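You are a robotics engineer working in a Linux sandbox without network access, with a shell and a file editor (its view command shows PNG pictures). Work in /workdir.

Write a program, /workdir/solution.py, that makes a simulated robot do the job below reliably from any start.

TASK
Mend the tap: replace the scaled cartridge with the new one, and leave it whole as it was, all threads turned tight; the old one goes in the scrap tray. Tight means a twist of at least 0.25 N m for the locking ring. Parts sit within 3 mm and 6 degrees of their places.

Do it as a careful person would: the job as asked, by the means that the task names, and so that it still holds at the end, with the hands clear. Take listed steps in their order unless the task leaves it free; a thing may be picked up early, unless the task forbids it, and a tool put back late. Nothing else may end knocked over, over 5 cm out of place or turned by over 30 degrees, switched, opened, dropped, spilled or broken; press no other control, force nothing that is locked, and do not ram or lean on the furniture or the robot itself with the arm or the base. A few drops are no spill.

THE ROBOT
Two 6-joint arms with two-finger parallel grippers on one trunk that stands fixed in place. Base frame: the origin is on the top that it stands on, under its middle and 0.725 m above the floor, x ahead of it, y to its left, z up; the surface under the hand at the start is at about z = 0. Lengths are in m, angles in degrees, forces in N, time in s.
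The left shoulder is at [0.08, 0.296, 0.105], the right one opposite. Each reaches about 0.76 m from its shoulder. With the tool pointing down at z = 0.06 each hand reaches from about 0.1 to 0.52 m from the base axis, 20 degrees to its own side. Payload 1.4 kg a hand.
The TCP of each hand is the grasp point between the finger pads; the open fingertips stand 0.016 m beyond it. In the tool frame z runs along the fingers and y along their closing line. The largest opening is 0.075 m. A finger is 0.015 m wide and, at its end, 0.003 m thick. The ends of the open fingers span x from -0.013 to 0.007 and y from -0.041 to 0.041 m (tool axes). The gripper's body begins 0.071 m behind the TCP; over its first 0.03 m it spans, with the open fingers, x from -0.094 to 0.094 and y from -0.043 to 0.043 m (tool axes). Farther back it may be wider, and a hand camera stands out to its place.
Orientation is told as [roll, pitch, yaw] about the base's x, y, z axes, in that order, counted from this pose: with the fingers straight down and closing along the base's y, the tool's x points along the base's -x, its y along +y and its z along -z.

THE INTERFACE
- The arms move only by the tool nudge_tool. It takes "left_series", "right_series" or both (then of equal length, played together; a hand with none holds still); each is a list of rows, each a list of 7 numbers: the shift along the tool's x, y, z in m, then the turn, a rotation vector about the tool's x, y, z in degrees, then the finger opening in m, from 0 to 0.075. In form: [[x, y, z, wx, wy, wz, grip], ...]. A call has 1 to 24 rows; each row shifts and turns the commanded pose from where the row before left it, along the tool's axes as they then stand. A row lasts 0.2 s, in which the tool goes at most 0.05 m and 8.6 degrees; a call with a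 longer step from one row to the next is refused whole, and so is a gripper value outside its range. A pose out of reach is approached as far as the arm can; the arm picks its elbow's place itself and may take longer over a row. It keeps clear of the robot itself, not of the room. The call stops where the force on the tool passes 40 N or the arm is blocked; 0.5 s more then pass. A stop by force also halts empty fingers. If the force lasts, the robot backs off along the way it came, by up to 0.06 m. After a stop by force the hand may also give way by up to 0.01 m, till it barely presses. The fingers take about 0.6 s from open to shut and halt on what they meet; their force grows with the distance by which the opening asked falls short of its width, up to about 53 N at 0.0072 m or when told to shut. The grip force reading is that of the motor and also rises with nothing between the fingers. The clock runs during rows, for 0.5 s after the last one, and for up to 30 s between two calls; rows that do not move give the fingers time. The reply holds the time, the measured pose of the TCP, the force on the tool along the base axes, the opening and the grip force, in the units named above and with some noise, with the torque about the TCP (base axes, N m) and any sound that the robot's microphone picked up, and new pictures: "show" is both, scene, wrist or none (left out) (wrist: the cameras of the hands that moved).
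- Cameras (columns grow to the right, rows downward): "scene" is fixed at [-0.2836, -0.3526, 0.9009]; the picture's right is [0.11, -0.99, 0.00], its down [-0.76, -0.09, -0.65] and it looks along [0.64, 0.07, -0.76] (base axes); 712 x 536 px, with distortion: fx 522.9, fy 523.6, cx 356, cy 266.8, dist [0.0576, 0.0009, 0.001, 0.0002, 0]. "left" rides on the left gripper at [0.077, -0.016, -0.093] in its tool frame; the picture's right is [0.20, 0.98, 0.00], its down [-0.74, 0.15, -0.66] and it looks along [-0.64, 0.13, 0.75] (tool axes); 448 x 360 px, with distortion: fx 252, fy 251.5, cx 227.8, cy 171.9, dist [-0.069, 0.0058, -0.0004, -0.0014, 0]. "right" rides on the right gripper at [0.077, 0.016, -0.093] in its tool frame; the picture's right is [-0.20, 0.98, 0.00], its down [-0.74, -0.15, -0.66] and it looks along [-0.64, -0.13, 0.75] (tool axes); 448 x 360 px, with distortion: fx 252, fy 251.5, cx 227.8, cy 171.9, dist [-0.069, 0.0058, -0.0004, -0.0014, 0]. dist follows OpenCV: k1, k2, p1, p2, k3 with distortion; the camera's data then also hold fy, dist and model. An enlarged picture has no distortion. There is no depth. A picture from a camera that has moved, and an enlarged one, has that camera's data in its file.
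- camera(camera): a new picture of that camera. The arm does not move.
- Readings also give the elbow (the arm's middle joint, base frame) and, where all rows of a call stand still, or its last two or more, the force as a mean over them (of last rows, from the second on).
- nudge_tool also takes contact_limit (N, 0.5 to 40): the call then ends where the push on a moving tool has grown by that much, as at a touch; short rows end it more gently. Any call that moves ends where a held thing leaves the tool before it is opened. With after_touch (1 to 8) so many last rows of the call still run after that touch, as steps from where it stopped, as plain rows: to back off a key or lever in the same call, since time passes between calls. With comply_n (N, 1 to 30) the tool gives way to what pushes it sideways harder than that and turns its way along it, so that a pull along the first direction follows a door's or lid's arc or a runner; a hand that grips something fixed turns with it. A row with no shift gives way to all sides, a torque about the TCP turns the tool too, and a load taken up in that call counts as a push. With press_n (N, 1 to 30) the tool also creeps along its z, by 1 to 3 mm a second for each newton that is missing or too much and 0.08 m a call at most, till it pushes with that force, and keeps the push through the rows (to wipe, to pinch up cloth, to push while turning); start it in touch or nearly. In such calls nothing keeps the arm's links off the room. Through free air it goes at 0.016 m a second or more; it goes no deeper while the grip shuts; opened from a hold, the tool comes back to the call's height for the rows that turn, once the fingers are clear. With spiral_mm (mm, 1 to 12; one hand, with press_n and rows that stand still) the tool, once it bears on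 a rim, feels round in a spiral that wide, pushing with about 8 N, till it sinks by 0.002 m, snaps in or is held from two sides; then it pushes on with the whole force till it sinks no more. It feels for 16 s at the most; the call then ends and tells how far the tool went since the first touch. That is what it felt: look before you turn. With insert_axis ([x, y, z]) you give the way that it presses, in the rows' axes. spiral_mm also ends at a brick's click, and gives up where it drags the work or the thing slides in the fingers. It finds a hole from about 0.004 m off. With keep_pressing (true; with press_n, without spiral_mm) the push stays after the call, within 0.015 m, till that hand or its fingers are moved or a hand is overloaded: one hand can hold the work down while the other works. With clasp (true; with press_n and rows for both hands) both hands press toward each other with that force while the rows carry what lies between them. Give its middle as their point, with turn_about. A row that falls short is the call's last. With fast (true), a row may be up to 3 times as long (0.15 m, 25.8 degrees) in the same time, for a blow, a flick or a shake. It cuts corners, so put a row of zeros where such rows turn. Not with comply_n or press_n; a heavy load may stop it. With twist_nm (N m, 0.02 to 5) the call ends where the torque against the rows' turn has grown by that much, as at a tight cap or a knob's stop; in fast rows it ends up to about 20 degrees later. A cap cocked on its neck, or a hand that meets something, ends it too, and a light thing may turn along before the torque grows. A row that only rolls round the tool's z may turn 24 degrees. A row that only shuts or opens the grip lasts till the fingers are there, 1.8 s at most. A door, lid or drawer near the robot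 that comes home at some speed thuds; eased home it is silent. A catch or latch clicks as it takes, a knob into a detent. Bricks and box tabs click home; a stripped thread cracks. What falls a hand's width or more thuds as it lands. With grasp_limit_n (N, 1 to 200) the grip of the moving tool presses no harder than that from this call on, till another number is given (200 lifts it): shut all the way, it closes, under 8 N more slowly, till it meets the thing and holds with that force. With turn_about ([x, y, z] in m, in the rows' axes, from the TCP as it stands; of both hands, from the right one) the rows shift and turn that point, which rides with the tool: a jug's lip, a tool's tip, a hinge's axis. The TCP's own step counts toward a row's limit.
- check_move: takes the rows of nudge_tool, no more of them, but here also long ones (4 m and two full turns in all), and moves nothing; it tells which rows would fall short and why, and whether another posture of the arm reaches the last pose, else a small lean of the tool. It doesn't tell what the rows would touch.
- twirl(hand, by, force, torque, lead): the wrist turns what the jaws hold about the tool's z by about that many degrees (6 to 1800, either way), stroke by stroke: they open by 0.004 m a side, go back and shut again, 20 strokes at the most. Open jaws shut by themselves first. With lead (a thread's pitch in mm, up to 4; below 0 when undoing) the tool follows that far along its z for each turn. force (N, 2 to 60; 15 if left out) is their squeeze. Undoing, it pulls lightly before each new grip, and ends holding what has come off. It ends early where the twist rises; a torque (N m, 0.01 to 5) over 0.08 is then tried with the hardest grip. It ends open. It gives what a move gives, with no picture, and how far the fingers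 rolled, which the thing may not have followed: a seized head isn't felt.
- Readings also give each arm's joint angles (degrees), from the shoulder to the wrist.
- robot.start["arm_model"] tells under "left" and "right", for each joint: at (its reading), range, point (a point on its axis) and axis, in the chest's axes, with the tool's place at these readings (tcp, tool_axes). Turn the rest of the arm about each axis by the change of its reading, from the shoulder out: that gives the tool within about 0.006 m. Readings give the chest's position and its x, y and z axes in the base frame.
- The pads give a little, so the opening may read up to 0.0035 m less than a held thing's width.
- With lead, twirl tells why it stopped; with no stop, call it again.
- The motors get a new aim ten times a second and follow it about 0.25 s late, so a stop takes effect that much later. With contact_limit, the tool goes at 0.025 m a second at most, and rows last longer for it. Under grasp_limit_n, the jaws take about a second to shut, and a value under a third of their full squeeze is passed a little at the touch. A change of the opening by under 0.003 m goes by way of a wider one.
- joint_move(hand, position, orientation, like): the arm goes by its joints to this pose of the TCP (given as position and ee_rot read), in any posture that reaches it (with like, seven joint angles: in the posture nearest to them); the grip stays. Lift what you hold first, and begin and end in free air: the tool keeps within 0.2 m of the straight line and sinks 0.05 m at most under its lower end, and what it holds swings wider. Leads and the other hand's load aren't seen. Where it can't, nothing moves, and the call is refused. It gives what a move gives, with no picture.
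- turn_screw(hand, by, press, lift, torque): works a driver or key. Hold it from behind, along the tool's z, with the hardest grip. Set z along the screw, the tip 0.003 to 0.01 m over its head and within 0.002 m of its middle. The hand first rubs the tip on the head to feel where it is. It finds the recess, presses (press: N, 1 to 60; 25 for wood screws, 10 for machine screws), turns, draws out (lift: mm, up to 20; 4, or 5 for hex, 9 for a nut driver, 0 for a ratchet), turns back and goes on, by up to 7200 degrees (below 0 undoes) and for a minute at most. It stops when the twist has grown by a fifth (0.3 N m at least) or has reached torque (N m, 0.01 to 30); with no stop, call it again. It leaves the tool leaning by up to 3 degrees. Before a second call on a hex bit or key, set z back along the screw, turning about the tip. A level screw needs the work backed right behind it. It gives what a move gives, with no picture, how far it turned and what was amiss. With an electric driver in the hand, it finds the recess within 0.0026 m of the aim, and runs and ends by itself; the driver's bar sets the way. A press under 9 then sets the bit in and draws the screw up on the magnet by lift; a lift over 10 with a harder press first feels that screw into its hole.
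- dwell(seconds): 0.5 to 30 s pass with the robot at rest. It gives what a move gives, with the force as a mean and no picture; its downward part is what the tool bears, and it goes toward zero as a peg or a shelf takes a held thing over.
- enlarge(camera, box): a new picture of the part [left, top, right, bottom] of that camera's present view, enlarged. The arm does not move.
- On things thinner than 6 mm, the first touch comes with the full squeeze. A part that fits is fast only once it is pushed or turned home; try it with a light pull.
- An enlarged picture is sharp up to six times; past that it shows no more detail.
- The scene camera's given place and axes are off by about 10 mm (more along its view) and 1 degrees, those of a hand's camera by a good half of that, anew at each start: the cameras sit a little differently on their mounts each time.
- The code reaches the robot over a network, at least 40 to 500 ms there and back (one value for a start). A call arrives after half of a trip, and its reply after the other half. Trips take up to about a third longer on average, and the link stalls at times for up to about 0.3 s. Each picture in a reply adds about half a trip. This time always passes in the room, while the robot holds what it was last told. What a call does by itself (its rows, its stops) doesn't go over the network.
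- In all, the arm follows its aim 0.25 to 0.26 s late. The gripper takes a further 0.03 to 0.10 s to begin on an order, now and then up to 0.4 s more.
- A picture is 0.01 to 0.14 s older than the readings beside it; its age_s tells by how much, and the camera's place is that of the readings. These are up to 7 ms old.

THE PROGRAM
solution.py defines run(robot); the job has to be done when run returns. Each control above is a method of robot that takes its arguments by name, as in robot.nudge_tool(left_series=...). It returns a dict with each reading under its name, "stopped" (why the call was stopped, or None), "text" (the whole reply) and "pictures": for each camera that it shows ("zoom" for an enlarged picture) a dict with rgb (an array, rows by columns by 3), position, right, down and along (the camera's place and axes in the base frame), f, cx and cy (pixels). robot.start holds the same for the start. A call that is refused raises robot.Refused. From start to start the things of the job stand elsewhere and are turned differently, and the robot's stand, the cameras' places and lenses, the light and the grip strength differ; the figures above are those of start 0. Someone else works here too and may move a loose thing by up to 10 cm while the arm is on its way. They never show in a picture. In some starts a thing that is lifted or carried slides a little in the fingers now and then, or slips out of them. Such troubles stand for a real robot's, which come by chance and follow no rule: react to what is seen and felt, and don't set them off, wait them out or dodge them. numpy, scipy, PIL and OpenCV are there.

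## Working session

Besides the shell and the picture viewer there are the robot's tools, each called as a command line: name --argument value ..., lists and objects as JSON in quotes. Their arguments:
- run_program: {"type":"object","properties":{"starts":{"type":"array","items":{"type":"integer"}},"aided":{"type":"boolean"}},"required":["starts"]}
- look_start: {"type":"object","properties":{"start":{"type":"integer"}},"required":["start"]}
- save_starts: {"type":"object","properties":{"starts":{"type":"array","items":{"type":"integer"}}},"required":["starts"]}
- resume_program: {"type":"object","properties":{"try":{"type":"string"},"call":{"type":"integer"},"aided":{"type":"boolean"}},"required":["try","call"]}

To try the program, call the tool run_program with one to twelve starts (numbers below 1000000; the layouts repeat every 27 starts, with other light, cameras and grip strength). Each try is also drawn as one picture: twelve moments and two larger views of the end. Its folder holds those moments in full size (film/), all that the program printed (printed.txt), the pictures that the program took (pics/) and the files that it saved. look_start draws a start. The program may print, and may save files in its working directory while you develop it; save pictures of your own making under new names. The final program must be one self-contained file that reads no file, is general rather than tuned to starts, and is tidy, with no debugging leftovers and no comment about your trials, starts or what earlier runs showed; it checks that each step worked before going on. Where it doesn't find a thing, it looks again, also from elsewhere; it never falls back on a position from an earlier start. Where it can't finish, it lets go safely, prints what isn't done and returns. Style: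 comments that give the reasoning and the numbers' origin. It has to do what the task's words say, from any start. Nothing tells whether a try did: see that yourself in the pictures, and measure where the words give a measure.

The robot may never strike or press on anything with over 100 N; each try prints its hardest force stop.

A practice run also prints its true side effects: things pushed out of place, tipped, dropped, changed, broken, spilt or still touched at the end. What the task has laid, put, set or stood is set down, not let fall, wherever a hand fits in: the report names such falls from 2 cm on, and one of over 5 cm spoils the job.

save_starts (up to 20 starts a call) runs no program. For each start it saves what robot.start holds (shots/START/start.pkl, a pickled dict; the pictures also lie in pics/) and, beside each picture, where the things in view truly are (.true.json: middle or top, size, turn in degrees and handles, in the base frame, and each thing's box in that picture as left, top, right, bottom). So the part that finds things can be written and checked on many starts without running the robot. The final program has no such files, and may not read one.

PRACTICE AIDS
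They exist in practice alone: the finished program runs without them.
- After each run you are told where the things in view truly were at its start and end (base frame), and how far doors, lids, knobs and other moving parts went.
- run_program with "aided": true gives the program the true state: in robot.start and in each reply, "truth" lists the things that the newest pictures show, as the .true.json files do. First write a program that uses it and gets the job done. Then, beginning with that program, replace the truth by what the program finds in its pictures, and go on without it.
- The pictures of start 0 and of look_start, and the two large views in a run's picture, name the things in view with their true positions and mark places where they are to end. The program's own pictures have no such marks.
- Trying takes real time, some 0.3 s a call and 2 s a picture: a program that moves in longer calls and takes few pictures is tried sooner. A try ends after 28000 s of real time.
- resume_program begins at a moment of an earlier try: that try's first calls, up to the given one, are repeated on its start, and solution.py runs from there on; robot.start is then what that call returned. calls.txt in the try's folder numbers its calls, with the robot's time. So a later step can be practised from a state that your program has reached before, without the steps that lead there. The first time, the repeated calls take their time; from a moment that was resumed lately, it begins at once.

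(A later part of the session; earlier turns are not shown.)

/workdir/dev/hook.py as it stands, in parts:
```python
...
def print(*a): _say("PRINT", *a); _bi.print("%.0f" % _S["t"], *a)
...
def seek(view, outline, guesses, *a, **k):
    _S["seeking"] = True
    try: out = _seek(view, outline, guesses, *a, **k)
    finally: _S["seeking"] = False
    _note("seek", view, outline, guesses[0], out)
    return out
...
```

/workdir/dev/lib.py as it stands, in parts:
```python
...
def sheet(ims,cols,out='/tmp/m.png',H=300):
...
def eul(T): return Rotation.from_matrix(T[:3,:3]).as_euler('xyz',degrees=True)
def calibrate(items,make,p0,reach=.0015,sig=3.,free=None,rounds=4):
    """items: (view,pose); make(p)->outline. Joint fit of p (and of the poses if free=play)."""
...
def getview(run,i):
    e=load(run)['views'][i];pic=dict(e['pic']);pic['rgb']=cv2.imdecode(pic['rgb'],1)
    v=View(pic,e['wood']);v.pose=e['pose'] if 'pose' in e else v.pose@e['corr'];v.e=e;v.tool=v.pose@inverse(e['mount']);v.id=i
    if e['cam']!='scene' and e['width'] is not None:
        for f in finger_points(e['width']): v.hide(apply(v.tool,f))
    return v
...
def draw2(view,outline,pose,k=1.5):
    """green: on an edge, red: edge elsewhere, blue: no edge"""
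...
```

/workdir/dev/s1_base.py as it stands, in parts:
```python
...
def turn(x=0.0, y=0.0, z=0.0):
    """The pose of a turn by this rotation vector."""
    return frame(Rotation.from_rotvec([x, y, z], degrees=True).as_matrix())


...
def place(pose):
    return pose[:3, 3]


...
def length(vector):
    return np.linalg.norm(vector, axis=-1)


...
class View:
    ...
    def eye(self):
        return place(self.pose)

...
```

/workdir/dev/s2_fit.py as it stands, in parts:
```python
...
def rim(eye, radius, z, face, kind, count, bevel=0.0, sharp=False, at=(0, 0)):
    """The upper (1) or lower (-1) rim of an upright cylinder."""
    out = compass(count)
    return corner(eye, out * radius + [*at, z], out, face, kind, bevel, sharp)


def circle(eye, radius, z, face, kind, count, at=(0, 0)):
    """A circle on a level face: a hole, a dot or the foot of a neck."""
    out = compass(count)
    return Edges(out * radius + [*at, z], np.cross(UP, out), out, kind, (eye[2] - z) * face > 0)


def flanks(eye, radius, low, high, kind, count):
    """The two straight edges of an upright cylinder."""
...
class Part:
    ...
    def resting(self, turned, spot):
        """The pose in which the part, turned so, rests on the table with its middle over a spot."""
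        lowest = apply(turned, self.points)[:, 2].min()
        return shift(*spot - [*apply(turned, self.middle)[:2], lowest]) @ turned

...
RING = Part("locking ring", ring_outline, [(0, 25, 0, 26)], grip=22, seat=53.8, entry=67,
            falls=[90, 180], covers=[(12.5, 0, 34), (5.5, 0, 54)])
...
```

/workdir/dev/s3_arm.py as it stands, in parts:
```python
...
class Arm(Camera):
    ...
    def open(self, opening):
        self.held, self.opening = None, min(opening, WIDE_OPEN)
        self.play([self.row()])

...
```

```bash
cd /workdir; sed -n 1,330p dev/s4_job.py
```

```text
# ---------------------------------------------------------------------------- the job

MOST_LEAN = 40  # leaning farther, the gripper's body would come within 10 mm of the table


class Job:
    def __init__(self, robot):
        self.mishaps = (Trouble, robot.Refused)
        self.scene = Camera(robot, "scene")
        self.arms = [Arm(robot, "right"), Arm(robot, "left")]  # the working arm comes first
        self.tap = None  # the tap's pose, as the working arm last saw it
        self.stack = {part: shift(z=part.seat) for part in (OLD, RING, DOME, HANDLE)}  # poses on the tap, from below
        self.loose = {}  # the poses of the parts on the table
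        self.tray = None
        self.bare = np.zeros(TABLE.shape[:2], bool)  # where the table has been seen to be bare
        self.undone = [(self.strip, part) for part in (HANDLE, DOME, RING)] + [(self.scrap, OLD)]
        self.undone += [(self.refit, part) for part in (NEW, RING, DOME, HANDLE)]

    @property
    def arm(self):
        return self.arms[0]

    def pose_of(self, part):
        return self.tap @ self.stack[part] if part in self.stack else self.loose[part]

    def place_of(self, part):
        """The point of the table under a part's middle."""
        return apply(self.pose_of(part), part.middle) * [1, 1, 0]

    def at_tap(self, pose):
        return apart(place(pose), place(self.tap)) < 0.035

    def nearest_arm(self, point):
        return min(self.arms, key=lambda arm: apart(arm.base, point))

    # ---- finding things

    def look(self, camera):
        """A wide picture, which also adds to the map of the bare table."""
        view = camera.look()
        if camera is not self.scene:
            camera.mask_held(view)
        self.bare |= camera.levelled().from_above(view.colour("wood"), TABLE) > 0.5
        return view

    def look_round(self, arms):
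        """Yields cameras with new pictures: the fixed one, then each hand's from several bearings."""
        self.look(self.scene)
        yield self.scene
        for arm in arms:
            self.make_way(arm, arm.base)
            for bearing in (0, 35, -40, 70) if arm is self.arm else (0, -40, 35):
                self.lookout(arm, bearing * arm.inward)
                for camera in (arm, self.scene):  # the arm that moved may have been in the scene camera's way
                    self.look(camera)
                    yield camera

    def lookout(self, arm, bearing):
        """Draw the hand in; from there its camera sees far across the table."""
        pose = arm.from_polar(bearing, 0.18, HIGH, 14)
        if length(place(pose) - place(arm.pose)) > 0.025:
            arm.travel(pose)
        if not arm.held:
            arm.calibrate()

    def make_way(self, arm, point):
        """Draw the other hand in if it is near this point or swung across; else it is safest where it is."""
        other = self.arms[arm is self.arm]
        if apart(place(other.pose), point) < 0.25 or other.polar(other.pose)[0] * other.inward > 20:
            self.lookout(other, 0)

    def hover(self, arm, point, roll=0):
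        """Look at a place from the height of travel; 6 cm short of it, it shows ahead of the fingertips."""
        self.make_way(arm, point)
        bearing, radius = arm.polar(shift(*point))[:2]
        for roll in (roll, -60 * arm.inward, 60 * arm.inward):
            pose = arm.above(arm.from_polar(bearing, np.clip(radius - 0.06, 0.12, 0.5), HIGH, 10, 0, roll))
            if arm.free(arm.route(arm.pose, pose)):
                arm.travel(pose)
                break
        else:
            self.lookout(arm, np.clip(bearing, -75, 75))
        if not arm.held:
            arm.calibrate()
        self.look(arm)

    def see_tap(self, camera):
        for spot in blue_spots(camera.wide)[:3]:
            guess = guess_tap(camera.wide, spot)
            view = camera.zoom(np.vstack([around(guess, 0.085, 0), around(guess, 0.06, 0.115)]))
            pose = measure_tap(view, guess, self.stack)
            if pose is not None:
                return pose
        return None

    def find_tap(self):
        """Find the tap, and measure it from close by until two looks agree on which way it faces."""
        for camera in self.look_round(list(self.arms)):
            seen = [self.see_tap(camera)]
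            if seen[0] is None:
                continue
            self.arms.sort(key=lambda arm: apart(arm.base, place(seen[0])))
            for roll in (0, 50, -50):
                self.hover(self.arm, place(seen[0]), roll)
                self.tap = self.see_tap(self.arm)
                if self.tap is not None and self.arm.calibrated:
                    if any(length(angles(inverse(pose) @ self.tap)) < 30 for pose in seen):
                        return self.arm.note_level(self.tap)
                    seen.append(self.tap)
        raise Trouble("the tap was not found")

    def see_tray(self, camera):
        """Note the tray's place if most of it shows, and return whether it does. A corner gets a closer look."""
        middle, share = measure_tray(camera.levelled())
        for _ in range(2):
            if 0.1 < share < 0.7:
                arm = self.nearest_arm(middle)
                self.hover(arm, middle)
                middle, share = measure_tray(arm.levelled())
        if share > 0.6:
            self.tray = middle
        return share > 0.6

    def find_tray(self):
        if not any(self.see_tray(camera) for camera in self.look_round(self.arms)):
            raise Trouble("the scrap tray was not found")

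    def see_loose(self, camera, part):
        """Look for a part in a camera's last wide picture, first where it was last; whether it is there."""
        spots = blue_spots(camera.wide) if part is NEW else odd_spots(camera.wide)
        if part in self.loose:
            last = self.place_of(part)
            spots = sorted(spots + [last], key=lambda spot: apart(spot, last))
        spots = [spot for spot in spots
                 if apart(spot, place(self.tap)) > 0.045 and camera.wide.shows(camera.wide.pixels(spot + UP * 0.02))]
        for spot in spots[:7]:
            view = camera.zoom(around(shift(*spot), 0.1 if part is HANDLE else 0.065, 0.04))
            pose = measure_loose(view, part, spot, camera.level(spot))
            if pose is not None and apart(place(pose), place(self.tap)) > 0.04:
                self.loose[part] = pose
                return True
        return False

    def search(self, part):
        """Search the whole table for a part."""
        if not any(self.see_loose(camera, part) for camera in self.look_round(self.arms)):
            raise Trouble(f"the {part.name} was not found")

    def locate(self, arm, part):
        """Find a loose part from close by. It may have been moved, or have rolled away."""
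        for _ in range(3):
            aim = self.place_of(part)
            self.hover(arm, aim)
            if not self.see_loose(arm, part):
                self.search(part)
            elif apart(aim, self.place_of(part)) < 0.06:
                return
        raise Trouble(f"the {arm.name} hand cannot see the {part.name}")

    def track_tap(self, doubtful=None):
        """Measure the tap anew, since the readings' error changes with the arm's posture."""
        arm = self.arm
        stack = self.stack if doubtful is None else {**self.stack, doubtful: shift(z=doubtful.seat)}
        blocks = [around(self.tap, 0.08, 0), around(self.tap, 0.035, 0.12)]
        if HANDLE in stack:
            blocks.append(apply(self.tap @ stack[HANDLE], HANDLE.points))
        view = arm.mask_held(arm.zoom(np.vstack(blocks)))
        pose, share, count = seek(view, tap_outline(stack, doubtful), [self.tap], (0.014, 0.014, 0.01),
                                  [0.004] * 3 + [1] * 3, self.tap)
        if share < 0.45 or count < 25:
            raise Trouble("the tap is not to be seen where it was")
        self.tap = pose
        arm.note_level(pose)
        return view

    def track_loose(self, arm, part):
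        pose = self.loose[part]
        view = arm.zoom(apply(pose, part.middle + (part.points - part.middle) * 1.6))
        guesses = [pose @ turn(z=yaw) for yaw in ((0, -5, 5) if part is HANDLE else (0,))]
        pose, share, _ = seek(view, part.outline, guesses, [0.012] * 3, [0.003] * 3 + [1.2, 1.2, 3])
        if share < 0.4:
            raise Trouble(f"the {part.name} is not where it was")
        self.loose[part] = pose
        if arm is not self.arm and tilt(pose) < 15:  # the working arm has the tap as a better gauge
            arm.note_level(pose)

    def track_held(self, arm):
        """Measure how the part sits in the fingers; whether it shows. It may have slid or swung about the pads."""
        part, play = arm.held, [0.002, 0.0005, 0.002, 0.7, 3, 3]
        view = arm.zoom(apply(arm.pose @ arm.hold, part.middle + (part.points - part.middle) * 1.6))
        found = fit(view, part.outline, arm.pose @ arm.hold, play, 0.002, arm.pose)
        guesses = [arm.pose @ turn(y=angle) @ arm.hold @ turn(z=yaw)
                   for angle in (0, -10, 10, -20, 20) for yaw in ((0, -6, 6) if part is HANDLE else (0,))]
        moved = seek(view, part.outline, guesses, (0.008, 0, 0.026), play, arm.pose)
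        pose, share, _ = moved if merit(moved) > 1.15 * merit(found) else found
        if share > 0.4:
            arm.hold = inverse(arm.pose) @ pose
        return share > 0.4

    def see_on_tap(self, part):
        """The pose on the tap of its top part, or None if it is not there."""
        view = self.track_tap(doubtful=part)
        yaws = range(-12, 13, 4) if part is HANDLE else (0,)
        guesses = [self.tap @ shift(z=part.seat + 0.012) @ turn(z=yaw) for yaw in yaws]
        pose, share, count = seek(view, part.seated_outline, guesses, (0, 0, 0.016),
                                  [0.0006, 0.0006, 0.003, 0.7, 0.7, 4], self.tap)
        least = 0.45  # without the part, the tap's own edges match a third of its outline,
        if share < least:  # and over half if it may be askew, as it can be after a fall
            guesses = [self.tap @ shift(z=part.entry) @ turn(*axis * angle) @ turned for axis in compass(6)
                       for angle in (8, 22) for turned in part.turns([0])[::2]]
            pose, share, count = seek(view, part.seated_outline, guesses, (0.009, 0.009, 0.018),
                                      [0.003] * 3 + [6] * 3, self.tap, 0.003)
            least = 0.6
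        return inverse(self.tap) @ pose if share > least and count > 20 and has_colour(view, part, pose) else None

    # ---- planning

    def obstacles(self, but):
        """Upright cylinders (x, y, radius, top) round the tap and all parts but one."""
        # The plate with its lugs, the body, the thread and the spout.
        posts = [(0, 68, 7), (0, 29, 52), (0, 22, 60)] + [(y, 17, 55) for y in (-40, -55, -70, -85)]
        blocks = [around(upright(self.tap) @ shift(y=y), radius, top) for y, radius, top in np.array(posts) * MM]
        for part in {*self.stack, *self.loose} - {but}:
            pose = self.righted(self.arm, part, self.pose_of(part))
            blocks += [apply(pose, block) for block in part.blocks]
        return np.array([[*block.mean(0)[:2], apart(block, block.mean(0)).max(), block[:, 2].max()] for block in blocks])

    def righted(self, arm, part, pose):
        """A part's pose against the true table: the arm's readings lean everything by up to 6 degrees."""
        if self.at_tap(pose):
            return upright(self.tap) @ inverse(self.tap) @ pose
        spot = apply(pose, part.middle) * [1, 1, 0]
        return part.resting(inverse(arm.level(spot)) @ frame(pose[:3, :3]), spot)

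    def choose(self, arm, part, pose, holds, suits=lambda hold: True):
        """Of these holds, the best that suits and with which the arm can come down on a part at this pose."""
        things, true, ranked = self.obstacles(part), self.righted(arm, part, pose), []
        view = arm.levelled()
        cluttered = 1 - view.colour("wood")
        for hold in holds:
            tool = true @ inverse(hold)
            hand = apply(tool, hand_points(part.width(hold) + 0.014))
            gap = np.maximum(apart(hand[:, None], things) - things[:, 2], hand[:, None, 2] - things[:, 3]).min()
            roll = abs(arm.polar(tool)[5])
            if roll < 112 and gap > 0.002 and hand[:, 2].min() > 0.003:
                cost = abs(swing(hold)) / 8 + (180 - tilt(tool)) / 40 + roll / 100 - min(gap, 0.012) / 0.008
                if self.at_tap(pose):  # the plate is the landmark, and the spout hides some of its 168 points
                    eye = apply(inverse(upright(self.tap)) @ tool, place(arm.mount)) / MM
                    cost -= sum(edge.seen.sum() for edge in plate_outline(eye)) / 168
                else:  # what is not bare table may be tall, as the leaflet is
                    cost += 6 * view.from_above(cluttered, apply(tool, BODY)[None] * [1, 1, 0]).mean()
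                ranked.append((cost, hold))
        ranked.sort(key=lambda entry: entry[0])
        for margin in (0.007, 0.002):  # what the closer look may still change
            usable = (hold for _, hold in ranked if arm.reaches(pose @ inverse(hold)) and suits(hold))
            for hold in islice(usable, 20):
                tool = pose @ inverse(hold)
                if arm.free(arm.route(arm.pose, tool) + [shift(*step * margin) @ tool for step in compass(4) - UP / 2]):
                    return hold
        return None

    def holds(self, arm, part):
        """Ways to hold a part as it stands or lies, with the fingers closing level."""
        pose = self.righted(arm, part, self.pose_of(part))
        along = part.grip if tilt(pose) < 45 else min(part.grip, 0.024) if tilt(pose) < 135 else part.height - 0.021
        lowest = 0.021  # of the TCP, for the fingertips to clear the table at any lean
        yaws, leans = range(0, 360, 15), [turn(y=lean) for lean in range(-180, 180, 10)]
        if part is HANDLE and tilt(pose) < 45:  # beside the lever
            yaws = (60, 75, 90, 105, 120, 255, 270, 285)
        elif part is HANDLE and tilt(pose) > 135:  # along the lever and over it, to tip the handle about it
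            yaws, lowest = (0, 180), 0.027
        elif part is HANDLE:  # by the hub's foot and top
            along, lowest, leans = part.height / 2, 0.03, [turn(x=90), turn(x=-90)]
        point = apply(pose, UP * along)
        point[2] = max(point[2], lowest)
        for yaw, lean in product(yaws, leans):
            axes = (pose @ turn(z=yaw) @ lean)[:3, :3] @ HANGING
            if axes[2, 2] < -np.cos(np.radians(MOST_LEAN + 5)) and abs(axes[2, 1]) < 0.2:
                yield inverse(frame(axes, point)) @ pose

    def stances(self, arm, part, hold, spot, slack):
        """Poses of the tool in which a part, held so, rests at a spot within slack degrees.

        It stands upright if the hand can lean far enough. Else it is turned a quarter of the
        way there, and laid across the arm's line, so that the next grip can lean either way.
        """
        rest = next(rest for rest in (0, 90, -90, 180, -180) if abs(rest - swing(hold)) < MOST_LEAN + 15)
        least = np.clip(rest - swing(hold), -MOST_LEAN, MOST_LEAN)
        leans = [turn(y=-lean) for lean in np.arange(least, min(least + slack, MOST_LEAN + 4) + 0.1, 4)]
        rolls = (90, -90, 0) if rest else (0, -45, 45, -90, 90)
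        if endwise(hold):  # the hub is left 35 degrees short of upright; it settles onto its foot from up to 54
            leans, rolls = [turn(x=np.copysign(55, hold[1, 2]))], (90, -90, 45, -45, 0)
        for lean, roll in product(leans, rolls):
            tool = arm.level(spot) @ turn(z=heading(spot - arm.base) + roll) @ lean @ frame(HANGING)
            tool = part.resting(frame((tool @ hold)[:3, :3]), spot) @ inverse(hold)
            if arm.reaches(tool) and arm.reaches(shift(z=0.012) @ tool):
                yield tool

    def free_spot(self, arms, part, spoilt):
        """The best bare place within easy reach of these arms: roomy, far from the table's edge, near the tap."""
        room = ndimage.distance_transform_edt(self.bare) * TABLE_CELL
        things = self.obstacles(part)
        gap = (apart(TABLE[:, :, None], things) - things[:, 2]).min(2)
        gap = np.minimum(gap, apart(TABLE, (0, 0)) - 0.09)  # the mast, and the hand's own breadth
        gap = np.minimum(gap, apart(TABLE, self.tray) - 0.085)
        worth = np.minimum(gap, 0.1) + 0.7 * np.minimum(room, 0.09) - 0.15 * apart(TABLE, place(self.tap))
        for arm in arms:
            radius = apart(TABLE, arm.base)
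            worth -= 0.4 * np.abs(radius - 0.27) + (radius > 0.41) + (TABLE[..., 0] < arm.base[0] + 0.07)
        for spot in spoilt:
            worth -= apart(TABLE, spot) < 0.04
        for cell in peaks(np.where((gap > 0.055) & (room > 0.01), worth, -1), 5, -0.5, 1):
            return TABLE[cell]
        raise Trouble(f"found no room for the {part.name}")

    # ---- handling

    def upward(self, part):
        """The way along which a part is reached for and lifted."""
        return self.tap[:3, 2] if part in self.stack else UP

    def pick_up(self, arm, part, hold):
        """Come down round a part, measuring it anew on the way, grip it and lift it clear."""
        def measure():
            return self.track_tap() if part in self.stack else self.track_loose(arm, part)

        def over(height):
            pose = shift(*self.upward(part) * height) @ self.pose_of(part)
```

```bash
cd /workdir; sed -n 331,640p dev/s4_job.py
```

```text
            return arm.leaned(pose @ inverse(hold), apply(pose, part.middle))

        arm.open(part.width(hold) + 0.015)
        # First the fingertips, 16 mm beyond the TCP, stop 8 mm over the part.
        clear = apply(self.pose_of(part), part.points)[:, 2].max() - over(0)[2, 3] + 0.024
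        arm.travel(over(clear))
        measure()
        for height, tolerance in ((clear, 0.005), (0.014, 0.003), (0, 0.001), (0, 0.001)):
            if arm.settle(over(height), tolerance, 2):
                measure()
        arm.close(part, self.pose_of(part), 50 if part is RING else 30)
        if part in self.stack:
            if part is RING and self.stack[RING][2, 3] < RING.seat + 0.008:
                self.unscrew()
            del self.stack[part]
            self.lift_off(self.clear_height())
        else:
            del self.loose[part]
            arm.rise(UP * 0.025, place(arm.pose))
        self.track_held(arm)

    def foot_height(self):
        """The height on the tap of the foot of the part in the working hand."""
        return (inverse(self.tap) @ self.arm.pose @ self.arm.hold)[2, 3]

    def clear_height(self):
        """The height from which a part's foot can move off the tap sideways."""
        return (NEW.seat + NEW.height if self.stack else NEW.entry) + 0.008

    def lift_off(self, height):
        self.arm.rise(self.tap[:3, 2] * max(height - self.foot_height(), 0), place(self.arm.pose @ self.arm.hold))

    def let_go(self, arm):
        """Open the fingers and draw them back until their tips are 10 mm clear of the part."""
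        part, hold = arm.held, arm.hold
        arm.open(part.width(hold) + 0.014)
        arm.rise(arm.pose[:3, 2] * (apply(hold, part.points)[:, 2].min() - 0.026), place(arm.pose @ hold), 0.015)

    def set_down(self, arm, spot, ground):
        """Set the held part down at a spot, if the arm gets there and the ground there has this colour."""
        def over(height):
            self.track_held(arm)
            pose = part.resting(frame((tool @ arm.hold)[:3, :3]), spot + UP * height)
            return arm.leaned(pose @ inverse(arm.hold), place(pose))

        part = arm.held
        self.make_way(arm, spot)
        tool = next((tool for tool in islice(self.stances(arm, part, arm.hold, spot, 12), 6)
                     if arm.free(arm.route(arm.pose, tool))), None)
        if tool is None:
            return False
        arm.travel(arm.above(tool))
        self.look(arm)
        if not arm.levelled().ground_is(ground, spot, 0.045 if ground == "wood" else 0.025):
            return False
        arm.travel(over(0.03))
        arm.settle(over(0.012), 0.002, 2)  # the table's height, by the arm's readings, is uncertain by 10 mm
        if not arm.press(-UP, 0.05, 5):
            raise Trouble(f"found nothing to set the {part.name} on")
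        self.loose[part] = arm.pose @ arm.hold
        self.let_go(arm)
        return True

    def park(self, arm, users):
        """Set the held part down on a free spot where these arms can take it."""
        tried = []
        while not tried or not self.set_down(arm, tried[-1], "wood"):
            tried.append(self.free_spot(users, arm.held, tried))

    def fetch(self, arm, part, suits=lambda hold: True):
        """Get a part into this hand in a hold that suits. If it lies badly for that, first put it better."""
        for _ in range(5):
            if part in self.stack:
                movers = [self.arm]
            else:  # beyond 0.5 a hand must lean so far that it has to take the part twice anyway
                movers = sorted(self.arms, key=lambda one: max(apart(one.base, self.place_of(part)), 0.5) + (one is not arm) * MM)
            for mover in movers:
                if part in self.stack:
                    self.make_way(mover, place(self.tap))
                else:
                    self.locate(mover, part)
                pose, holds = self.pose_of(part), list(self.holds(mover, part))
                hold = self.choose(arm, part, pose, holds, suits) if mover is arm else None
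                if hold is not None:
                    return self.pick_up(arm, part, hold)
                hold = self.choose(mover, part, pose, holds)
                if hold is not None:
                    self.pick_up(mover, part, hold)
                    self.park(mover, {mover, arm})
                    break
            else:
                break
        raise Trouble(f"the hands cannot get at the {part.name}")

    def put_on(self, part):
        """Bring the held part over its seat by sight, push it home and let go."""
        arm = self.arm
        yaws = [0] if part is HANDLE else range(0, 360, 15)
        hold = self.choose(arm, part, self.tap @ shift(z=part.seat), [arm.hold @ turn(z=-yaw) for yaw in yaws])
        if hold is None:
            raise Trouble(f"the hand cannot bring the {part.name} to its seat")
        facing = turn(z=angles(inverse(hold) @ arm.hold)[2])

        def over(height):
            foot = self.tap @ shift(z=height) @ facing
            return arm.leaned(foot @ inverse(arm.hold), place(foot))

        def align(height, tolerance):
            if not self.track_held(arm):
                raise Trouble(f"the {part.name} is not to be seen in the fingers")
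            self.track_tap()
            arm.settle(over(height), tolerance, 4, 0.01)

        arm.travel(over(self.clear_height() + 0.012))
        align(self.clear_height(), 0.0015)
        if part.entry + 0.015 < self.clear_height():
            arm.settle(over(part.entry + 0.008), 0.001, 2, 0.01)
        for _ in range(4):
            align(part.entry + 0.003, 0.0005)
            snaps, snap_fit = arm.snaps, part in (DOME, HANDLE)
            arm.press(-self.tap[:3, 2], part.entry - part.seat + 0.015, 9 if snap_fit else 5)
            if snap_fit and arm.snaps == snaps and self.foot_height() < part.seat + 0.007:
                arm.press(-self.tap[:3, 2], 0.01, 20)
            if self.foot_height() < part.seat + (0.0095 if part is RING else 0.003):  # the thread is 6 mm long
                break
            self.lift_off(part.entry + 0.006)
        else:
            raise Trouble(f"the {part.name} does not go onto its seat")
        self.stack[part] = shift(z=self.foot_height() if part is RING else part.seat)
        if part is RING:
            self.screw_down()
        self.let_go(arm)

    # ---- the locking ring

    def roll(self, angle, pace, **options):
        """Turn the tool about its own axis, anticlockwise as seen from above."""
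        count = max(1, int(np.ceil(abs(angle) / pace)))
        return self.arm.play([self.arm.row(wz=-angle / count)] * count, **options)

    def stroke_ends(self):
        """The rolls between which the hand can turn: the wrist allows 100 degrees either way, the mast maybe less."""
        def roomy(roll):
            poses = [arm.pose @ turn(z=now - step) for step in np.linspace(now, roll, 6)]
            return arm.free(poses + [shift(*step * 0.005) @ poses[-1] for step in compass(4)])

        arm = self.arm
        now = arm.polar(arm.pose)[5]
        return [next(filter(roomy, np.linspace(end, now, 12)), now) for end in (-100, 100)]

    def regrip_ring(self, roll):
        """Let go of the ring, turn the hand to this roll and grip it again. Returns the ring's rise over its seat."""
        arm = self.arm
        arm.open(0.068)
        self.roll(roll - arm.polar(arm.pose)[5], 23)
        seen = self.see_on_tap(RING)
        if seen is None:
            raise Trouble("the locking ring is not to be seen on the tap")
        self.stack[RING] = shift(z=seen[2, 3])
        pose = self.pose_of(RING)
        facing = heading(-(inverse(pose) @ arm.pose)[:3, 0])
        arm.settle(pose @ shift(z=RING.grip) @ turn(z=facing) @ frame(HANGING), 0.0015, 2)
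        arm.close(RING, pose, 50)
        return seen[2, 3] - RING.seat

    def unscrew(self):
        """Turn the ring in strokes until it follows a light pull. A turn lifts it 1.5 mm, and it is free at 6."""
        first, last = self.stroke_ends()
        for stroke in range(30):
            rise = self.regrip_ring(first)
            self.roll(last - first, 12)
            if (rise > 0.005 or stroke * (last - first) > 1300) and not self.arm.press(self.tap[:3, 2], 0.01, 7):
                return
        raise Trouble("the locking ring does not come off")

    def screw_down(self):
        """Turn the ring in strokes until the twist rises, and does so again at once with a fresh grip.

        Friction in the wrist shows as up to 0.15 N m, so a rise of 0.45 leaves over 0.25 on the ring.
        """
        arm, stopped = self.arm, False
        last, first = self.stroke_ends()
        for _ in range(30):
            rise, proof = self.regrip_ring(first), stopped
            arm.play([arm.row(z=0.003)])  # a light push, for the thread to catch
            angle = 30 if proof else 200 if rise > 0.0015 else 120  # slower near the end: a stop takes 0.25 s
            stopped = self.roll(-min(angle, first - last), angle / 23.9, twist_nm=0.45)
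            if stopped and proof:
                return
        raise Trouble("the locking ring does not get tight")

    # ---- the steps

    def strip(self, part):
        self.fetch(self.arm, part)
        self.park(self.arm, [self.arm])

    def in_tray(self, part):
        """Whether a loose part shows with the tray's red all round it."""
        arm = self.nearest_arm(self.place_of(part))
        self.locate(arm, part)
        points = apply(self.loose[part], part.points)
        arm.wide.hide(points)
        return arm.wide.ground_is("red", self.place_of(part) + UP * points[:, 2].min(), 0.03)

    def scrap(self, part):
        """Set the scaled cartridge down in the tray, and see that it is there."""
        def aim():  # the tray's floor leaves over 30 mm of play; at the edge of the reach use a third of it
            inward = arm.base - self.tray
            return self.tray + unit(inward) * np.clip(length(inward) - 0.5, 0, 0.01) + UP * 0.004

        if part in self.loose and apart(self.place_of(part), self.tray) < 0.1 and self.in_tray(part):
            return
        arm = self.nearest_arm(self.tray)
        self.fetch(arm, part, lambda hold: any(True for _ in self.stances(arm, part, hold, aim(), 4)))
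        self.hover(arm, self.tray)
        if not self.see_tray(arm):
            self.find_tray()
        if not self.set_down(arm, aim(), "red") or not self.in_tray(part):
            raise Trouble(f"the {part.name} is not in the tray")

    def refit(self, part):
        """Put a part on the tap, and see that it sits well within the 3 mm and 6 degrees allowed."""
        def suits(hold):
            tool = self.tap @ shift(z=part.seat) @ inverse(hold)
            return abs(swing(hold)) < 12 and (part is not HANDLE or self.arm.reaches(shift(z=0.02) @ tool))

        self.fetch(self.arm, part, suits)
        self.put_on(part)
        seen = self.see_on_tap(part)
        if seen is None or seen[2, 3] - part.seat > 0.0025 or length(angles(seen)) > 4:
            raise Trouble(f"the {part.name} does not sit in its place")
        self.stack[part] = shift(z=part.seat)

    def recover(self, part):
        """Free the hands after a trouble, and find out whether the part is on the tap."""
        for arm in self.arms:
            near_tap = arm is self.arm and apart(place(arm.pose), place(self.tap)) < 0.05
            if arm.held and part not in self.stack:
                # A cartridge that slides is caught by its neck or stem; other parts have no thinner place.
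                if arm.still_holds(0.006 if part in (OLD, NEW) else arm.grasped - 0.008):
                    self.track_held(arm)
                    if near_tap:
                        self.lift_off(self.clear_height() + 0.01)
                    return self.park(arm, [arm])
                self.loose[part] = shift(*place(arm.pose)[:2])
            if not arm.idle and (arm.opening == 0 or arm.pose[2, 3] < HIGH - 0.025):
                arm.open(max(arm.opening, 2 * part.radius + 0.014))
                arm.rise(UP * np.clip(0.14 - arm.pose[2, 3], 0, 0.06), place(arm.pose), 0.015)
        if apart(self.place_of(part), place(self.tap)) < 0.1:
            self.hover(self.arm, place(self.tap))
            self.loose[part] = self.pose_of(part)
            self.stack.pop(part, None)
            seen = self.see_on_tap(part)
            if seen is not None:
                self.stack[part] = seen
                del self.loose[part]

    def insist(self, step, part):
        """Do a step; after a trouble, take stock and do it again. Returns whether it is done."""
        troubles = Counter()
        while sum(troubles.values()) < 7 and max(troubles.values(), default=0) < 3:
            try:
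                if troubles:
                    self.recover(part)
                step(part)
                return True
            except self.mishaps as trouble:
                print(f"Trouble: {trouble}.")
                troubles[str(trouble)] += 1
        self.recover(part)
        return False

    def work(self):
        self.find_tap()
        self.search(NEW)
        self.find_tray()
        for step, part in list(self.undone):
            if self.insist(step, part):
                self.undone.remove((step, part))
            elif part is not OLD or OLD in self.stack:  # a stray old cartridge need not leave the tap in pieces
                return

    def withdraw(self):
        """Lower whatever is still held onto what lies below it, and take the hands out of the way."""
        for arm in self.arms:
            with suppress(*self.mishaps):
                if arm.held:
                    arm.press(-UP, 0.2, 5)
                    self.let_go(arm)
            with suppress(*self.mishaps):
                if not arm.idle:
                    self.lookout(arm, 0)


def run(robot):
    job = Job(robot)
    try:
        job.work()
    except job.mishaps as trouble:
        print(f"Trouble: {trouble}.")
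    job.withdraw()
    for step, part in job.undone:
        print(f"Not done: {step.__name__} the {part.name}.")
    if not job.undone:
        print("The tap is mended.")
```

```bash
cd /workdir; mv dev/test.json dev/test.off; mkdir -p dev/old17; cp dev/s*.py dev/hook.py dev/old17/; cat dev/lib.py; cat dev/u11.py; cat dev/vw.py; cat dev/ed.py; cat dev/lg.sh; ls runs | tail -30; df -h /workdir | tail -1
```

```text
import sys,pickle,glob,json,time
sys.path.insert(0,'/workdir/dev')
for f in ('s1_base','s2_fit'): exec(compile(open(f'/workdir/dev/{f}.py').read(),f,'exec'))
from layouts import layout
np.set_printoptions(precision=1,suppress=True,linewidth=220)
def draw(view,outline,pose,scale=1,im=None,col=(0,255,0)):
    if im is None: im=cv2.resize(view.rgb.astype(np.uint8),None,fx=scale,fy=scale,interpolation=cv2.INTER_CUBIC)[...,::-1].copy()
    for k,p,px,n in project(view,outline,pose):
        for u in px[view.shows(px)]: cv2.circle(im,tuple(int(a) for a in np.round(((u+.5)*scale-.5)*16)),10,col,-1,cv2.LINE_AA,4)
    return im
def sheet(ims,cols,out='/tmp/m.png',H=300):
    o=[]
    for im in ims:
        t=None
        if isinstance(im,tuple): im,t=im
        W=int(H*1.25);s=min(H/im.shape[0],W/im.shape[1]);im=cv2.resize(im,None,fx=s,fy=s,interpolation=cv2.INTER_AREA if s<1 else cv2.INTER_CUBIC)
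        c=np.zeros((H,W,3),np.uint8);c[:im.shape[0],:im.shape[1]]=im[:H,:W]
        if t: cv2.putText(c,t,(3,12),0,0.45,(0,255,255),1)
        o.append(c)
    while len(o)%cols: o.append(o[0]*0)
    cv2.imwrite(out,np.vstack([np.hstack(o[i:i+cols]) for i in range(0,len(o),cols)]))
def eul(T): return Rotation.from_matrix(T[:3,:3]).as_euler('xyz',degrees=True)
def calibrate(items,make,p0,reach=.0015,sig=3.,free=None,rounds=4):
    """items: (view,pose); make(p)->outline. Joint fit of p (and of the poses if free=play)."""
    from scipy.optimize import least_squares
    p=np.array(p0,float);poses=[T for v,T in items];N=len(p)
    for rd in range(rounds):
        rows=[];rhs=[]
        Hs=np.eye(N)/sig**2;gs=(p-p0)/sig**2;alle=[]
        for k,(v,_) in enumerate(items):
            T=poses[k]
            if free is not None: T=poses[k]=fit(v,make(p),T,free,reach)[0]
            eye=apply(inverse(T),v.eye)/MM;E0=make(p)(eye);Es=[make(p+.01*d)(eye) for d in np.eye(N)]
            J=[];e=[];w=[];Jp=[]
            for j,ed in enumerate(E0):
                m=ed.seen
                if not m.any(): continue
                X=ed.points[m]*MM;px=v.pixels(apply(T,X));a=v.pixels(apply(T,X+1e-4*ed.along[m]));o=v.pixels(apply(T,X+1e-4*ed.outward[m]))
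                n=unit(a-px+1e-9)[:,::-1]*[1,-1];n*=np.sign((n*(o-px)).sum(1))[:,None];sc=v.scale(apply(T,X.mean(0)))*MM
                off,sl=nearest_rise(v.contrast(ed.kind),px,n,max(1.5,reach/MM*sc*(1 if rd<rounds-1 else .6)))
                w.append(np.clip((sl-1.5)/3,0,1)*v.shows(px,3));e.append(-off/sc)
                J.append(np.stack([((v.pixels(apply(T,Ei[j].points[m]*MM))-px)*n).sum(1)/.01/sc for Ei in Es],1))
                Jp.append(np.stack([((v.pixels(apply(T@shift(*d[:3]*MM*.01)@turn(*d[3:]*.01),X))-px)*n).sum(1)/.01/sc for d in np.eye(6)],1))
            if not J: continue
            J,e,w,Jp=map(np.concatenate,(J,e,w,Jp));s=.6 if rd<2 else .3;alle.append(e[w>0]);w=w/(1+(e/s)**2)**2/s**2/4
            H=J.T@(w[:,None]*J);g=J.T@(w*e)
            if free is not None:
                A=Jp.T@(w[:,None]*Jp)+np.diag(1/(np.array(free)*[1e3,1e3,1e3,1,1,1])**2);B=Jp.T@(w[:,None]*J)
                H-=B.T@np.linalg.solve(A,B);g-=B.T@np.linalg.solve(A,Jp.T@(w*e))
            Hs+=H;gs+=g
        p=p-np.linalg.solve(Hs,gs)
        print(np.round(p,2).tolist(),'med %.3f'%np.median(np.abs(np.concatenate(alle))))
    print('sd',np.round(np.sqrt(np.diag(np.linalg.inv(Hs))),2).tolist())
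    return p,poses
_LOG={}
def load(run):
    if run not in _LOG: _LOG[run]=pickle.load(open(f'/workdir/runs/{run}/log.pkl','rb'))
    return _LOG[run]
def getview(run,i):
    e=load(run)['views'][i];pic=dict(e['pic']);pic['rgb']=cv2.imdecode(pic['rgb'],1)
    v=View(pic,e['wood']);v.pose=e['pose'] if 'pose' in e else v.pose@e['corr'];v.e=e;v.tool=v.pose@inverse(e['mount']);v.id=i
    if e['cam']!='scene' and e['width'] is not None:
        for f in finger_points(e['width']): v.hide(apply(v.tool,f))
    return v
PARTS={p.name:p for p in (OLD,NEW,RING,DOME,HANDLE)}
def draw2(view,outline,pose,k=1.5):
    """green: on an edge, red: edge elsewhere, blue: no edge"""
    im=cv2.resize(view.rgb.astype(np.uint8),None,fx=k,fy=k,interpolation=cv2.INTER_CUBIC)[...,::-1].copy();sc=view.scale(place(pose))
    for kind,p,px,n in project(view,outline,pose):
        off,sl=nearest_rise(view.contrast(kind),px,n,max(1.5,.0007*sc))
        for u,o,s,m in zip(px,off,sl,view.shows(px,3)):
            if m: cv2.circle(im,tuple(int(a) for a in np.round(((u+.5)*k-.5)*16)),24,(255,80,0) if s<=1.5 else (0,255,0) if abs(o)<max(.7,.0003*sc) else (0,0,255),-1,cv2.LINE_AA,4)
    return im
exec(open('/workdir/dev/lib.py').read())
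import os
NAME={'handle':'tap handle'}
def toppled(runs=('017',)):
    out=[]
    for run in sorted(os.listdir('/workdir/runs')):
        if run[:3] not in runs: continue
        for i,e in enumerate(load(run)['views']):
            for p in PARTS.values():
                t=(e['truth'] or {}).get(NAME.get(p.name,p.name))
                if t and 'centre' in t and t.get('tilt',0)>60 and 0<t['centre'][2]<.04: out.append((run,i,p,t,e))
    return out
if __name__=='__main__':
    from collections import defaultdict
    D=defaultdict(list)
    for run,i,p,t,e in toppled():
        if e['cam']=='scene' or e['pic']['f']<500: continue
        b=t.get('box'); D[run[4:],p.name,t['tilt']//45*45,tuple(np.round(np.array(t['centre'][:2])*100).astype(int).tolist())].append(i)
    for k,v in D.items(): print(k,v[:8],len(v))
    print(t)
exec(open('/workdir/dev/lib.py').read())
# vw.py cols H run:v,v,v ...   (v-: no overlay)
cols,H=int(sys.argv[1]),int(sys.argv[2]);ims=[]
for a in sys.argv[3:]:
    run,vs=a.split(':')
    for s in vs.split(','):
        i=int(s.rstrip('-'));v=getview(run,i);k=max(1,H/v.rgb.shape[0])
        im=cv2.resize(v.rgb.astype(np.uint8),None,fx=k,fy=k,interpolation=cv2.INTER_CUBIC)[...,::-1].copy()
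        F=[f for f in load(run)['fits'] if f['v']==i];t=''
        if F and not s.endswith('-'):
            best={}
            for f in F:
                if f['share']>=best.get(f['name'],{'share':-1})['share']: best[f['name']]=f
            for f,col in zip(best.values(),[(0,255,0),(0,0,255),(255,0,255),(255,255,0)]):
                t+=' %.2f'%f['share']
                for px in f['px']:
                    for u in px.astype(float):
                        if np.abs(u).max()<2000: cv2.circle(im,tuple(int(a) for a in np.round(((u+.5)*k-.5)*16)),18,col,-1,cv2.LINE_AA,4)
        ims.append((im,f"{run[-7:]} v{i} t{v.e['t']:.0f} {(v.e['where'] or [''])[-1]}{t}"))
sheet(ims,cols,H=H)
class Ed:
    def __init__(s,f): s.f='/workdir/dev/'+f+'.py'; s.s=open(s.f).read()
    def rep(s,a,b):
        assert s.s.count(a)==1,(s.s.count(a),a); s.s=s.s.replace(a,b); s.save(); return s
    def between(s,a,b,new):
        i=s.s.index(a); j=s.s.index(b,i); s.s=s.s[:i]+new+s.s[j:]; s.save(); return s
    def save(s): open(s.f,'w').write(s.s)
#!/bin/bash
# lg.sh run from to : compact log between times
awk -v a=$2 -v b=$3 '$1+0>=a && $1+0<=b || $1!~/^[0-9.]+$/' runs/$1/log.txt | sed -E 's/ +/ /g; s/\[ /[/g; s/ \]/]/g; s/([0-9])\.([] ])/\1\2/g; s/-0([] ])/0\1/g; s/d=\[0 0 0\] //; s/w=\[0 0 0\] //; s/, / /g; s/\(<\[.*>\) \.//; s/stopped in row ([0-9]+) .*/STOP\1/; s/\{.contact_limit.: ([0-9.]+)\}/cl\1/; s/\{.grasp_limit_n.: ([0-9]+)\}/gl\1/; s/\{.twist_nm.: ([0-9.]+)\}/tw\1/; s/moved //' | grep -v -E '^ ?[0-9.]+ (TRACK_TAP|TRACK_HELD.*|FREE_SPOTS.*|= True)$' | cut -c1-${4:-170}
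015_start22
015_start23
015_start24
015_start26
015_start6
015_start8
016_start27
016_start28
016_start29
016_start30
016_start31
016_start37
016_start38
016_start39
016_start43
016_start51
016_start52
016_start53
017_start32
017_start33
017_start34
017_start35
017_start36
017_start40
017_start41
017_start42
017_start45
017_start46
017_start48
017_start57
/dev/vda        252G  4.4G   77G   6% /
```

```bash
cd /workdir; python3 dev/u11.py; python3 dev/vw.py 3 360 017_start34:130-,131-,142- 017_start36:66-,68-,72-
```

```text
('start32', 'handle', 180, (40, -39)) [16] 1
('start32', 'handle', 90, (36, -33)) [44, 45, 46, 47, 48, 49, 50, 54] 56
('start33', 'cover dome', 180, (31, -33)) [33, 34, 35] 3
('start33', 'cover dome', 90, (38, -33)) [56, 58, 59, 70, 73, 74, 75, 76] 30
('start33', 'new cartridge', 90, (26, 3)) [81, 82, 84, 86] 4
('start33', 'new cartridge', 90, (14, 3)) [97] 1
('start33', 'new cartridge', 90, (19, 8)) [107, 108] 2
('start33', 'cover dome', 90, (20, -20)) [164, 165, 166, 167] 4
('start33', 'cover dome', 180, (20, -20)) [175, 176, 177, 217, 218] 5
('start33', 'cover dome', 90, (20, -19)) [186, 187, 188, 189, 206, 207, 208, 209] 8
('start33', 'cover dome', 180, (20, -19)) [197, 198] 2
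('start33', 'cover dome', 90, (18, -20)) [227, 228, 229, 230, 231, 232, 233, 237] 18
('start34', 'handle', 90, (30, -11)) [27, 28, 29, 30, 32, 39, 40, 41] 17
('start34', 'locking ring', 180, (26, -49)) [130, 131, 132, 133, 134, 135, 136, 141] 63
('start35', 'handle', 90, (51, -38)) [22, 23, 24, 25, 26, 27, 37, 38] 110
('start36', 'locking ring', 180, (19, -3)) [66, 67, 68, 69, 70, 71, 72] 7
('start36', 'scaled cartridge', 90, (22, -8)) [84, 85, 86, 87] 4
('start36', 'locking ring', 90, (24, 10)) [84, 85, 86, 87, 98, 99, 108, 110] 11
('start36', 'scaled cartridge', 90, (45, -58)) [96, 108, 110, 112, 114, 116] 6
('start36', 'new cartridge', 90, (22, -5)) [105, 108, 110, 112, 114, 116] 6
('start40', 'cover dome', 90, (20, -52)) [33, 34, 36, 37, 38, 39] 6
('start40', 'cover dome', 90, (26, -47)) [58, 60, 61, 62, 63, 64, 66, 67] 29
('start40', 'cover dome', 180, (31, -38)) [142, 143] 2
('start40', 'cover dome', 90, (32, -38)) [153, 154, 155] 3
('start42', 'cover dome', 180, (26, -46)) [23, 24, 25] 3
('start42', 'cover dome', 90, (27, -47)) [43, 45, 46, 52, 53, 54, 55, 56] 50
('start42', 'scaled cartridge', 90, (24, -31)) [68, 69, 70, 71, 72, 73, 75] 7
('start42', 'scaled cartridge', 90, (44, -30)) [85, 86, 87] 3
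('start42', 'new cartridge', 90, (20, -9)) [106, 107, 108, 110, 111] 5
('start42', 'cover dome', 90, (19, -6)) [162, 163, 164, 165, 173, 174, 175, 176] 94
('start45', 'scaled cartridge', 90, (14, -19)) [95, 96, 97, 98, 99, 100, 101, 127] 119
('start45', 'new cartridge', 90, (35, 14)) [486, 487, 489, 490, 491] 5
('start45', 'new cartridge', 90, (17, 2)) [500, 501, 502, 503, 504, 505, 506] 7
('start45', 'new cartridge', 90, (13, 1)) [511, 512, 513, 514, 515, 516, 517] 7
('start48', 'cover dome', 90, (6, -5)) [22, 23, 26, 27, 28, 29, 30, 31] 69
('start57', 'cover dome', 90, (26, -22)) [23, 24, 26, 27, 28, 29] 6
('start57', 'cover dome', 90, (32, -25)) [54, 56, 57, 68, 69, 70, 80, 81] 36
('start57', 'cover dome', 180, (33, -24)) [135, 136, 137, 139, 140, 227, 228, 229] 10
('start57', 'cover dome', 180, (35, -28)) [146, 147, 149, 150, 151, 154] 6
('start57', 'cover dome', 180, (32, -29)) [160, 161, 162, 163, 165, 166] 6
('start57', 'cover dome', 90, (32, -24)) [172, 173, 174, 262, 263, 264, 265, 266] 8
('start57', 'cover dome', 90, (32, -23)) [184, 185, 186, 187, 188, 189, 190, 194] 18
('start57', 'cover dome', 180, (33, -29)) [238, 239, 240, 241, 243] 5
('start57', 'cover dome', 180, (33, -28)) [250, 251, 252, 253] 4
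('start57', 'cover dome', 135, (33, -28)) [257] 1
{'name': 'cover dome', 'centre': [0.322, -0.253, 0.029], 'size': [0.057, 0.057, 0.036], 'yaw': -169.0, 'tilt': 90, 'foot_top_z': [-0.006, 0.063]}
```

View /tmp/m.png

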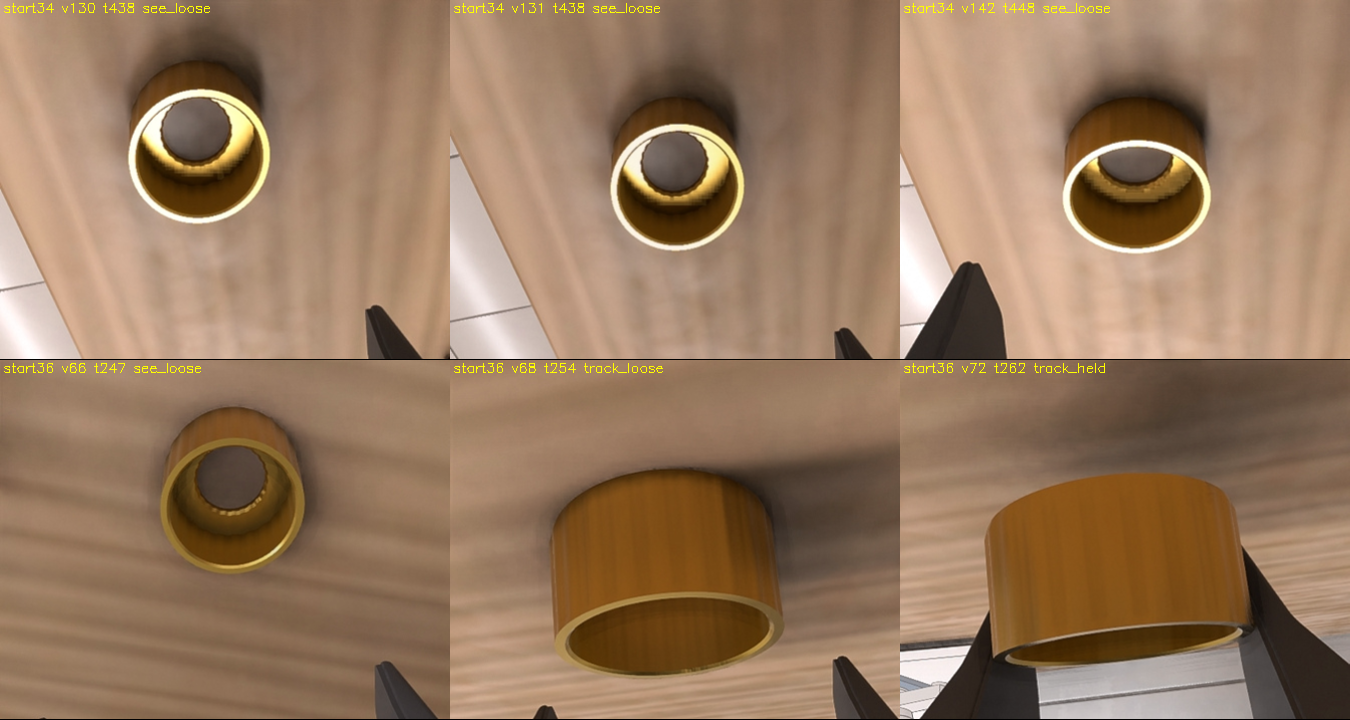

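```bash
cd /workdir; cat > dev/u12.py <<'E'
exec(open('/workdir/dev/lib.py').read())
def cup(eye,bore,hole,z,kind="any"):
    e=circle(eye,hole,z,-1,kind,32)
    cross=e.points+(eye-e.points)*(z/(z-eye[2]+1e-9))
    e.seen&=length(cross[:,:2])<bore-1
    return [circle(eye,bore,0,-1,kind,40),e]
def make(p):
    def ring_outline(eye):
        return [rim(eye, 25, 26, 1, "any", 64, sharp=True), rim(eye, 25, 0, -1, "any", 64, sharp=True),
            flanks(eye, 25, 2, 23, "any", 6), circle(eye, 13, 26, 1, "any", 40)]+cup(eye,p[0],p[1],p[2])
    return ring_outline
items=[];ims=[]
for run,vs,c in (('017_start34',(130,131,142),(.259,-.488)),('017_start36',(66,67,68,69),(.19,-.03))):
    for i in vs:
        v=getview(run,i);t=v.e['truth']['locking ring'];spot=np.array([*t['centre'][:2],0])
        g=RING.resting(turn(y=180),spot)
        r=seek(v,make([22.5,13,24]),[g],(.03,.03,.012),[.008]*3+[4,4,4],cell=.003);print(run,i,r[1:],place(r[0])*1000,eul(r[0]))
        items.append((v,r[0]))
p,poses=calibrate(items,make,[22.5,13,24],free=[.003]*3+[2,2,2])
sheet([draw2(v,make(p),T) for (v,_),T in zip(items,poses)],4,H=300)
E
python3 dev/u12.py
```

```text
017_start34 130 (np.float64(0.7065868263473054), np.int64(118)) [ 254.6 -490.    29.4] [-178.5   -1.   180. ]
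017_start34 131 (np.float64(0.6946107784431138), np.int64(116)) [ 254.5 -489.9   29.5] [-178.7   -1.1  179.9]
017_start34 142 (np.float64(0.7639751552795031), np.int64(123)) [ 256.  -490.    29.9] [-178.6   -1.2  180. ]
017_start36 66 (np.float64(0.5568862275449101), np.int64(93)) [179.4 -27.4  26.4] [178.6  -0.7 179.9]
017_start36 67 (np.float64(0.5763888888888888), np.int64(83)) [185.6 -27.6  24. ] [-178.8   -2.1  180. ]
017_start36 68 (np.float64(0.5486111111111112), np.int64(79)) [186.9 -27.6  24.5] [-178.9   -2.2  180. ]
017_start36 69 (np.float64(0.6180555555555556), np.int64(89)) [190.8 -27.9  24.1] [ 179.6   -1.5 -180. ]
[22.61, 13.06, 23.76] med 0.161
[22.65, 13.15, 23.58] med 0.133
[22.65, 13.16, 23.39] med 0.127
[22.66, 13.16, 23.31] med 0.070
sd [0.06, 0.13, 0.37]
```

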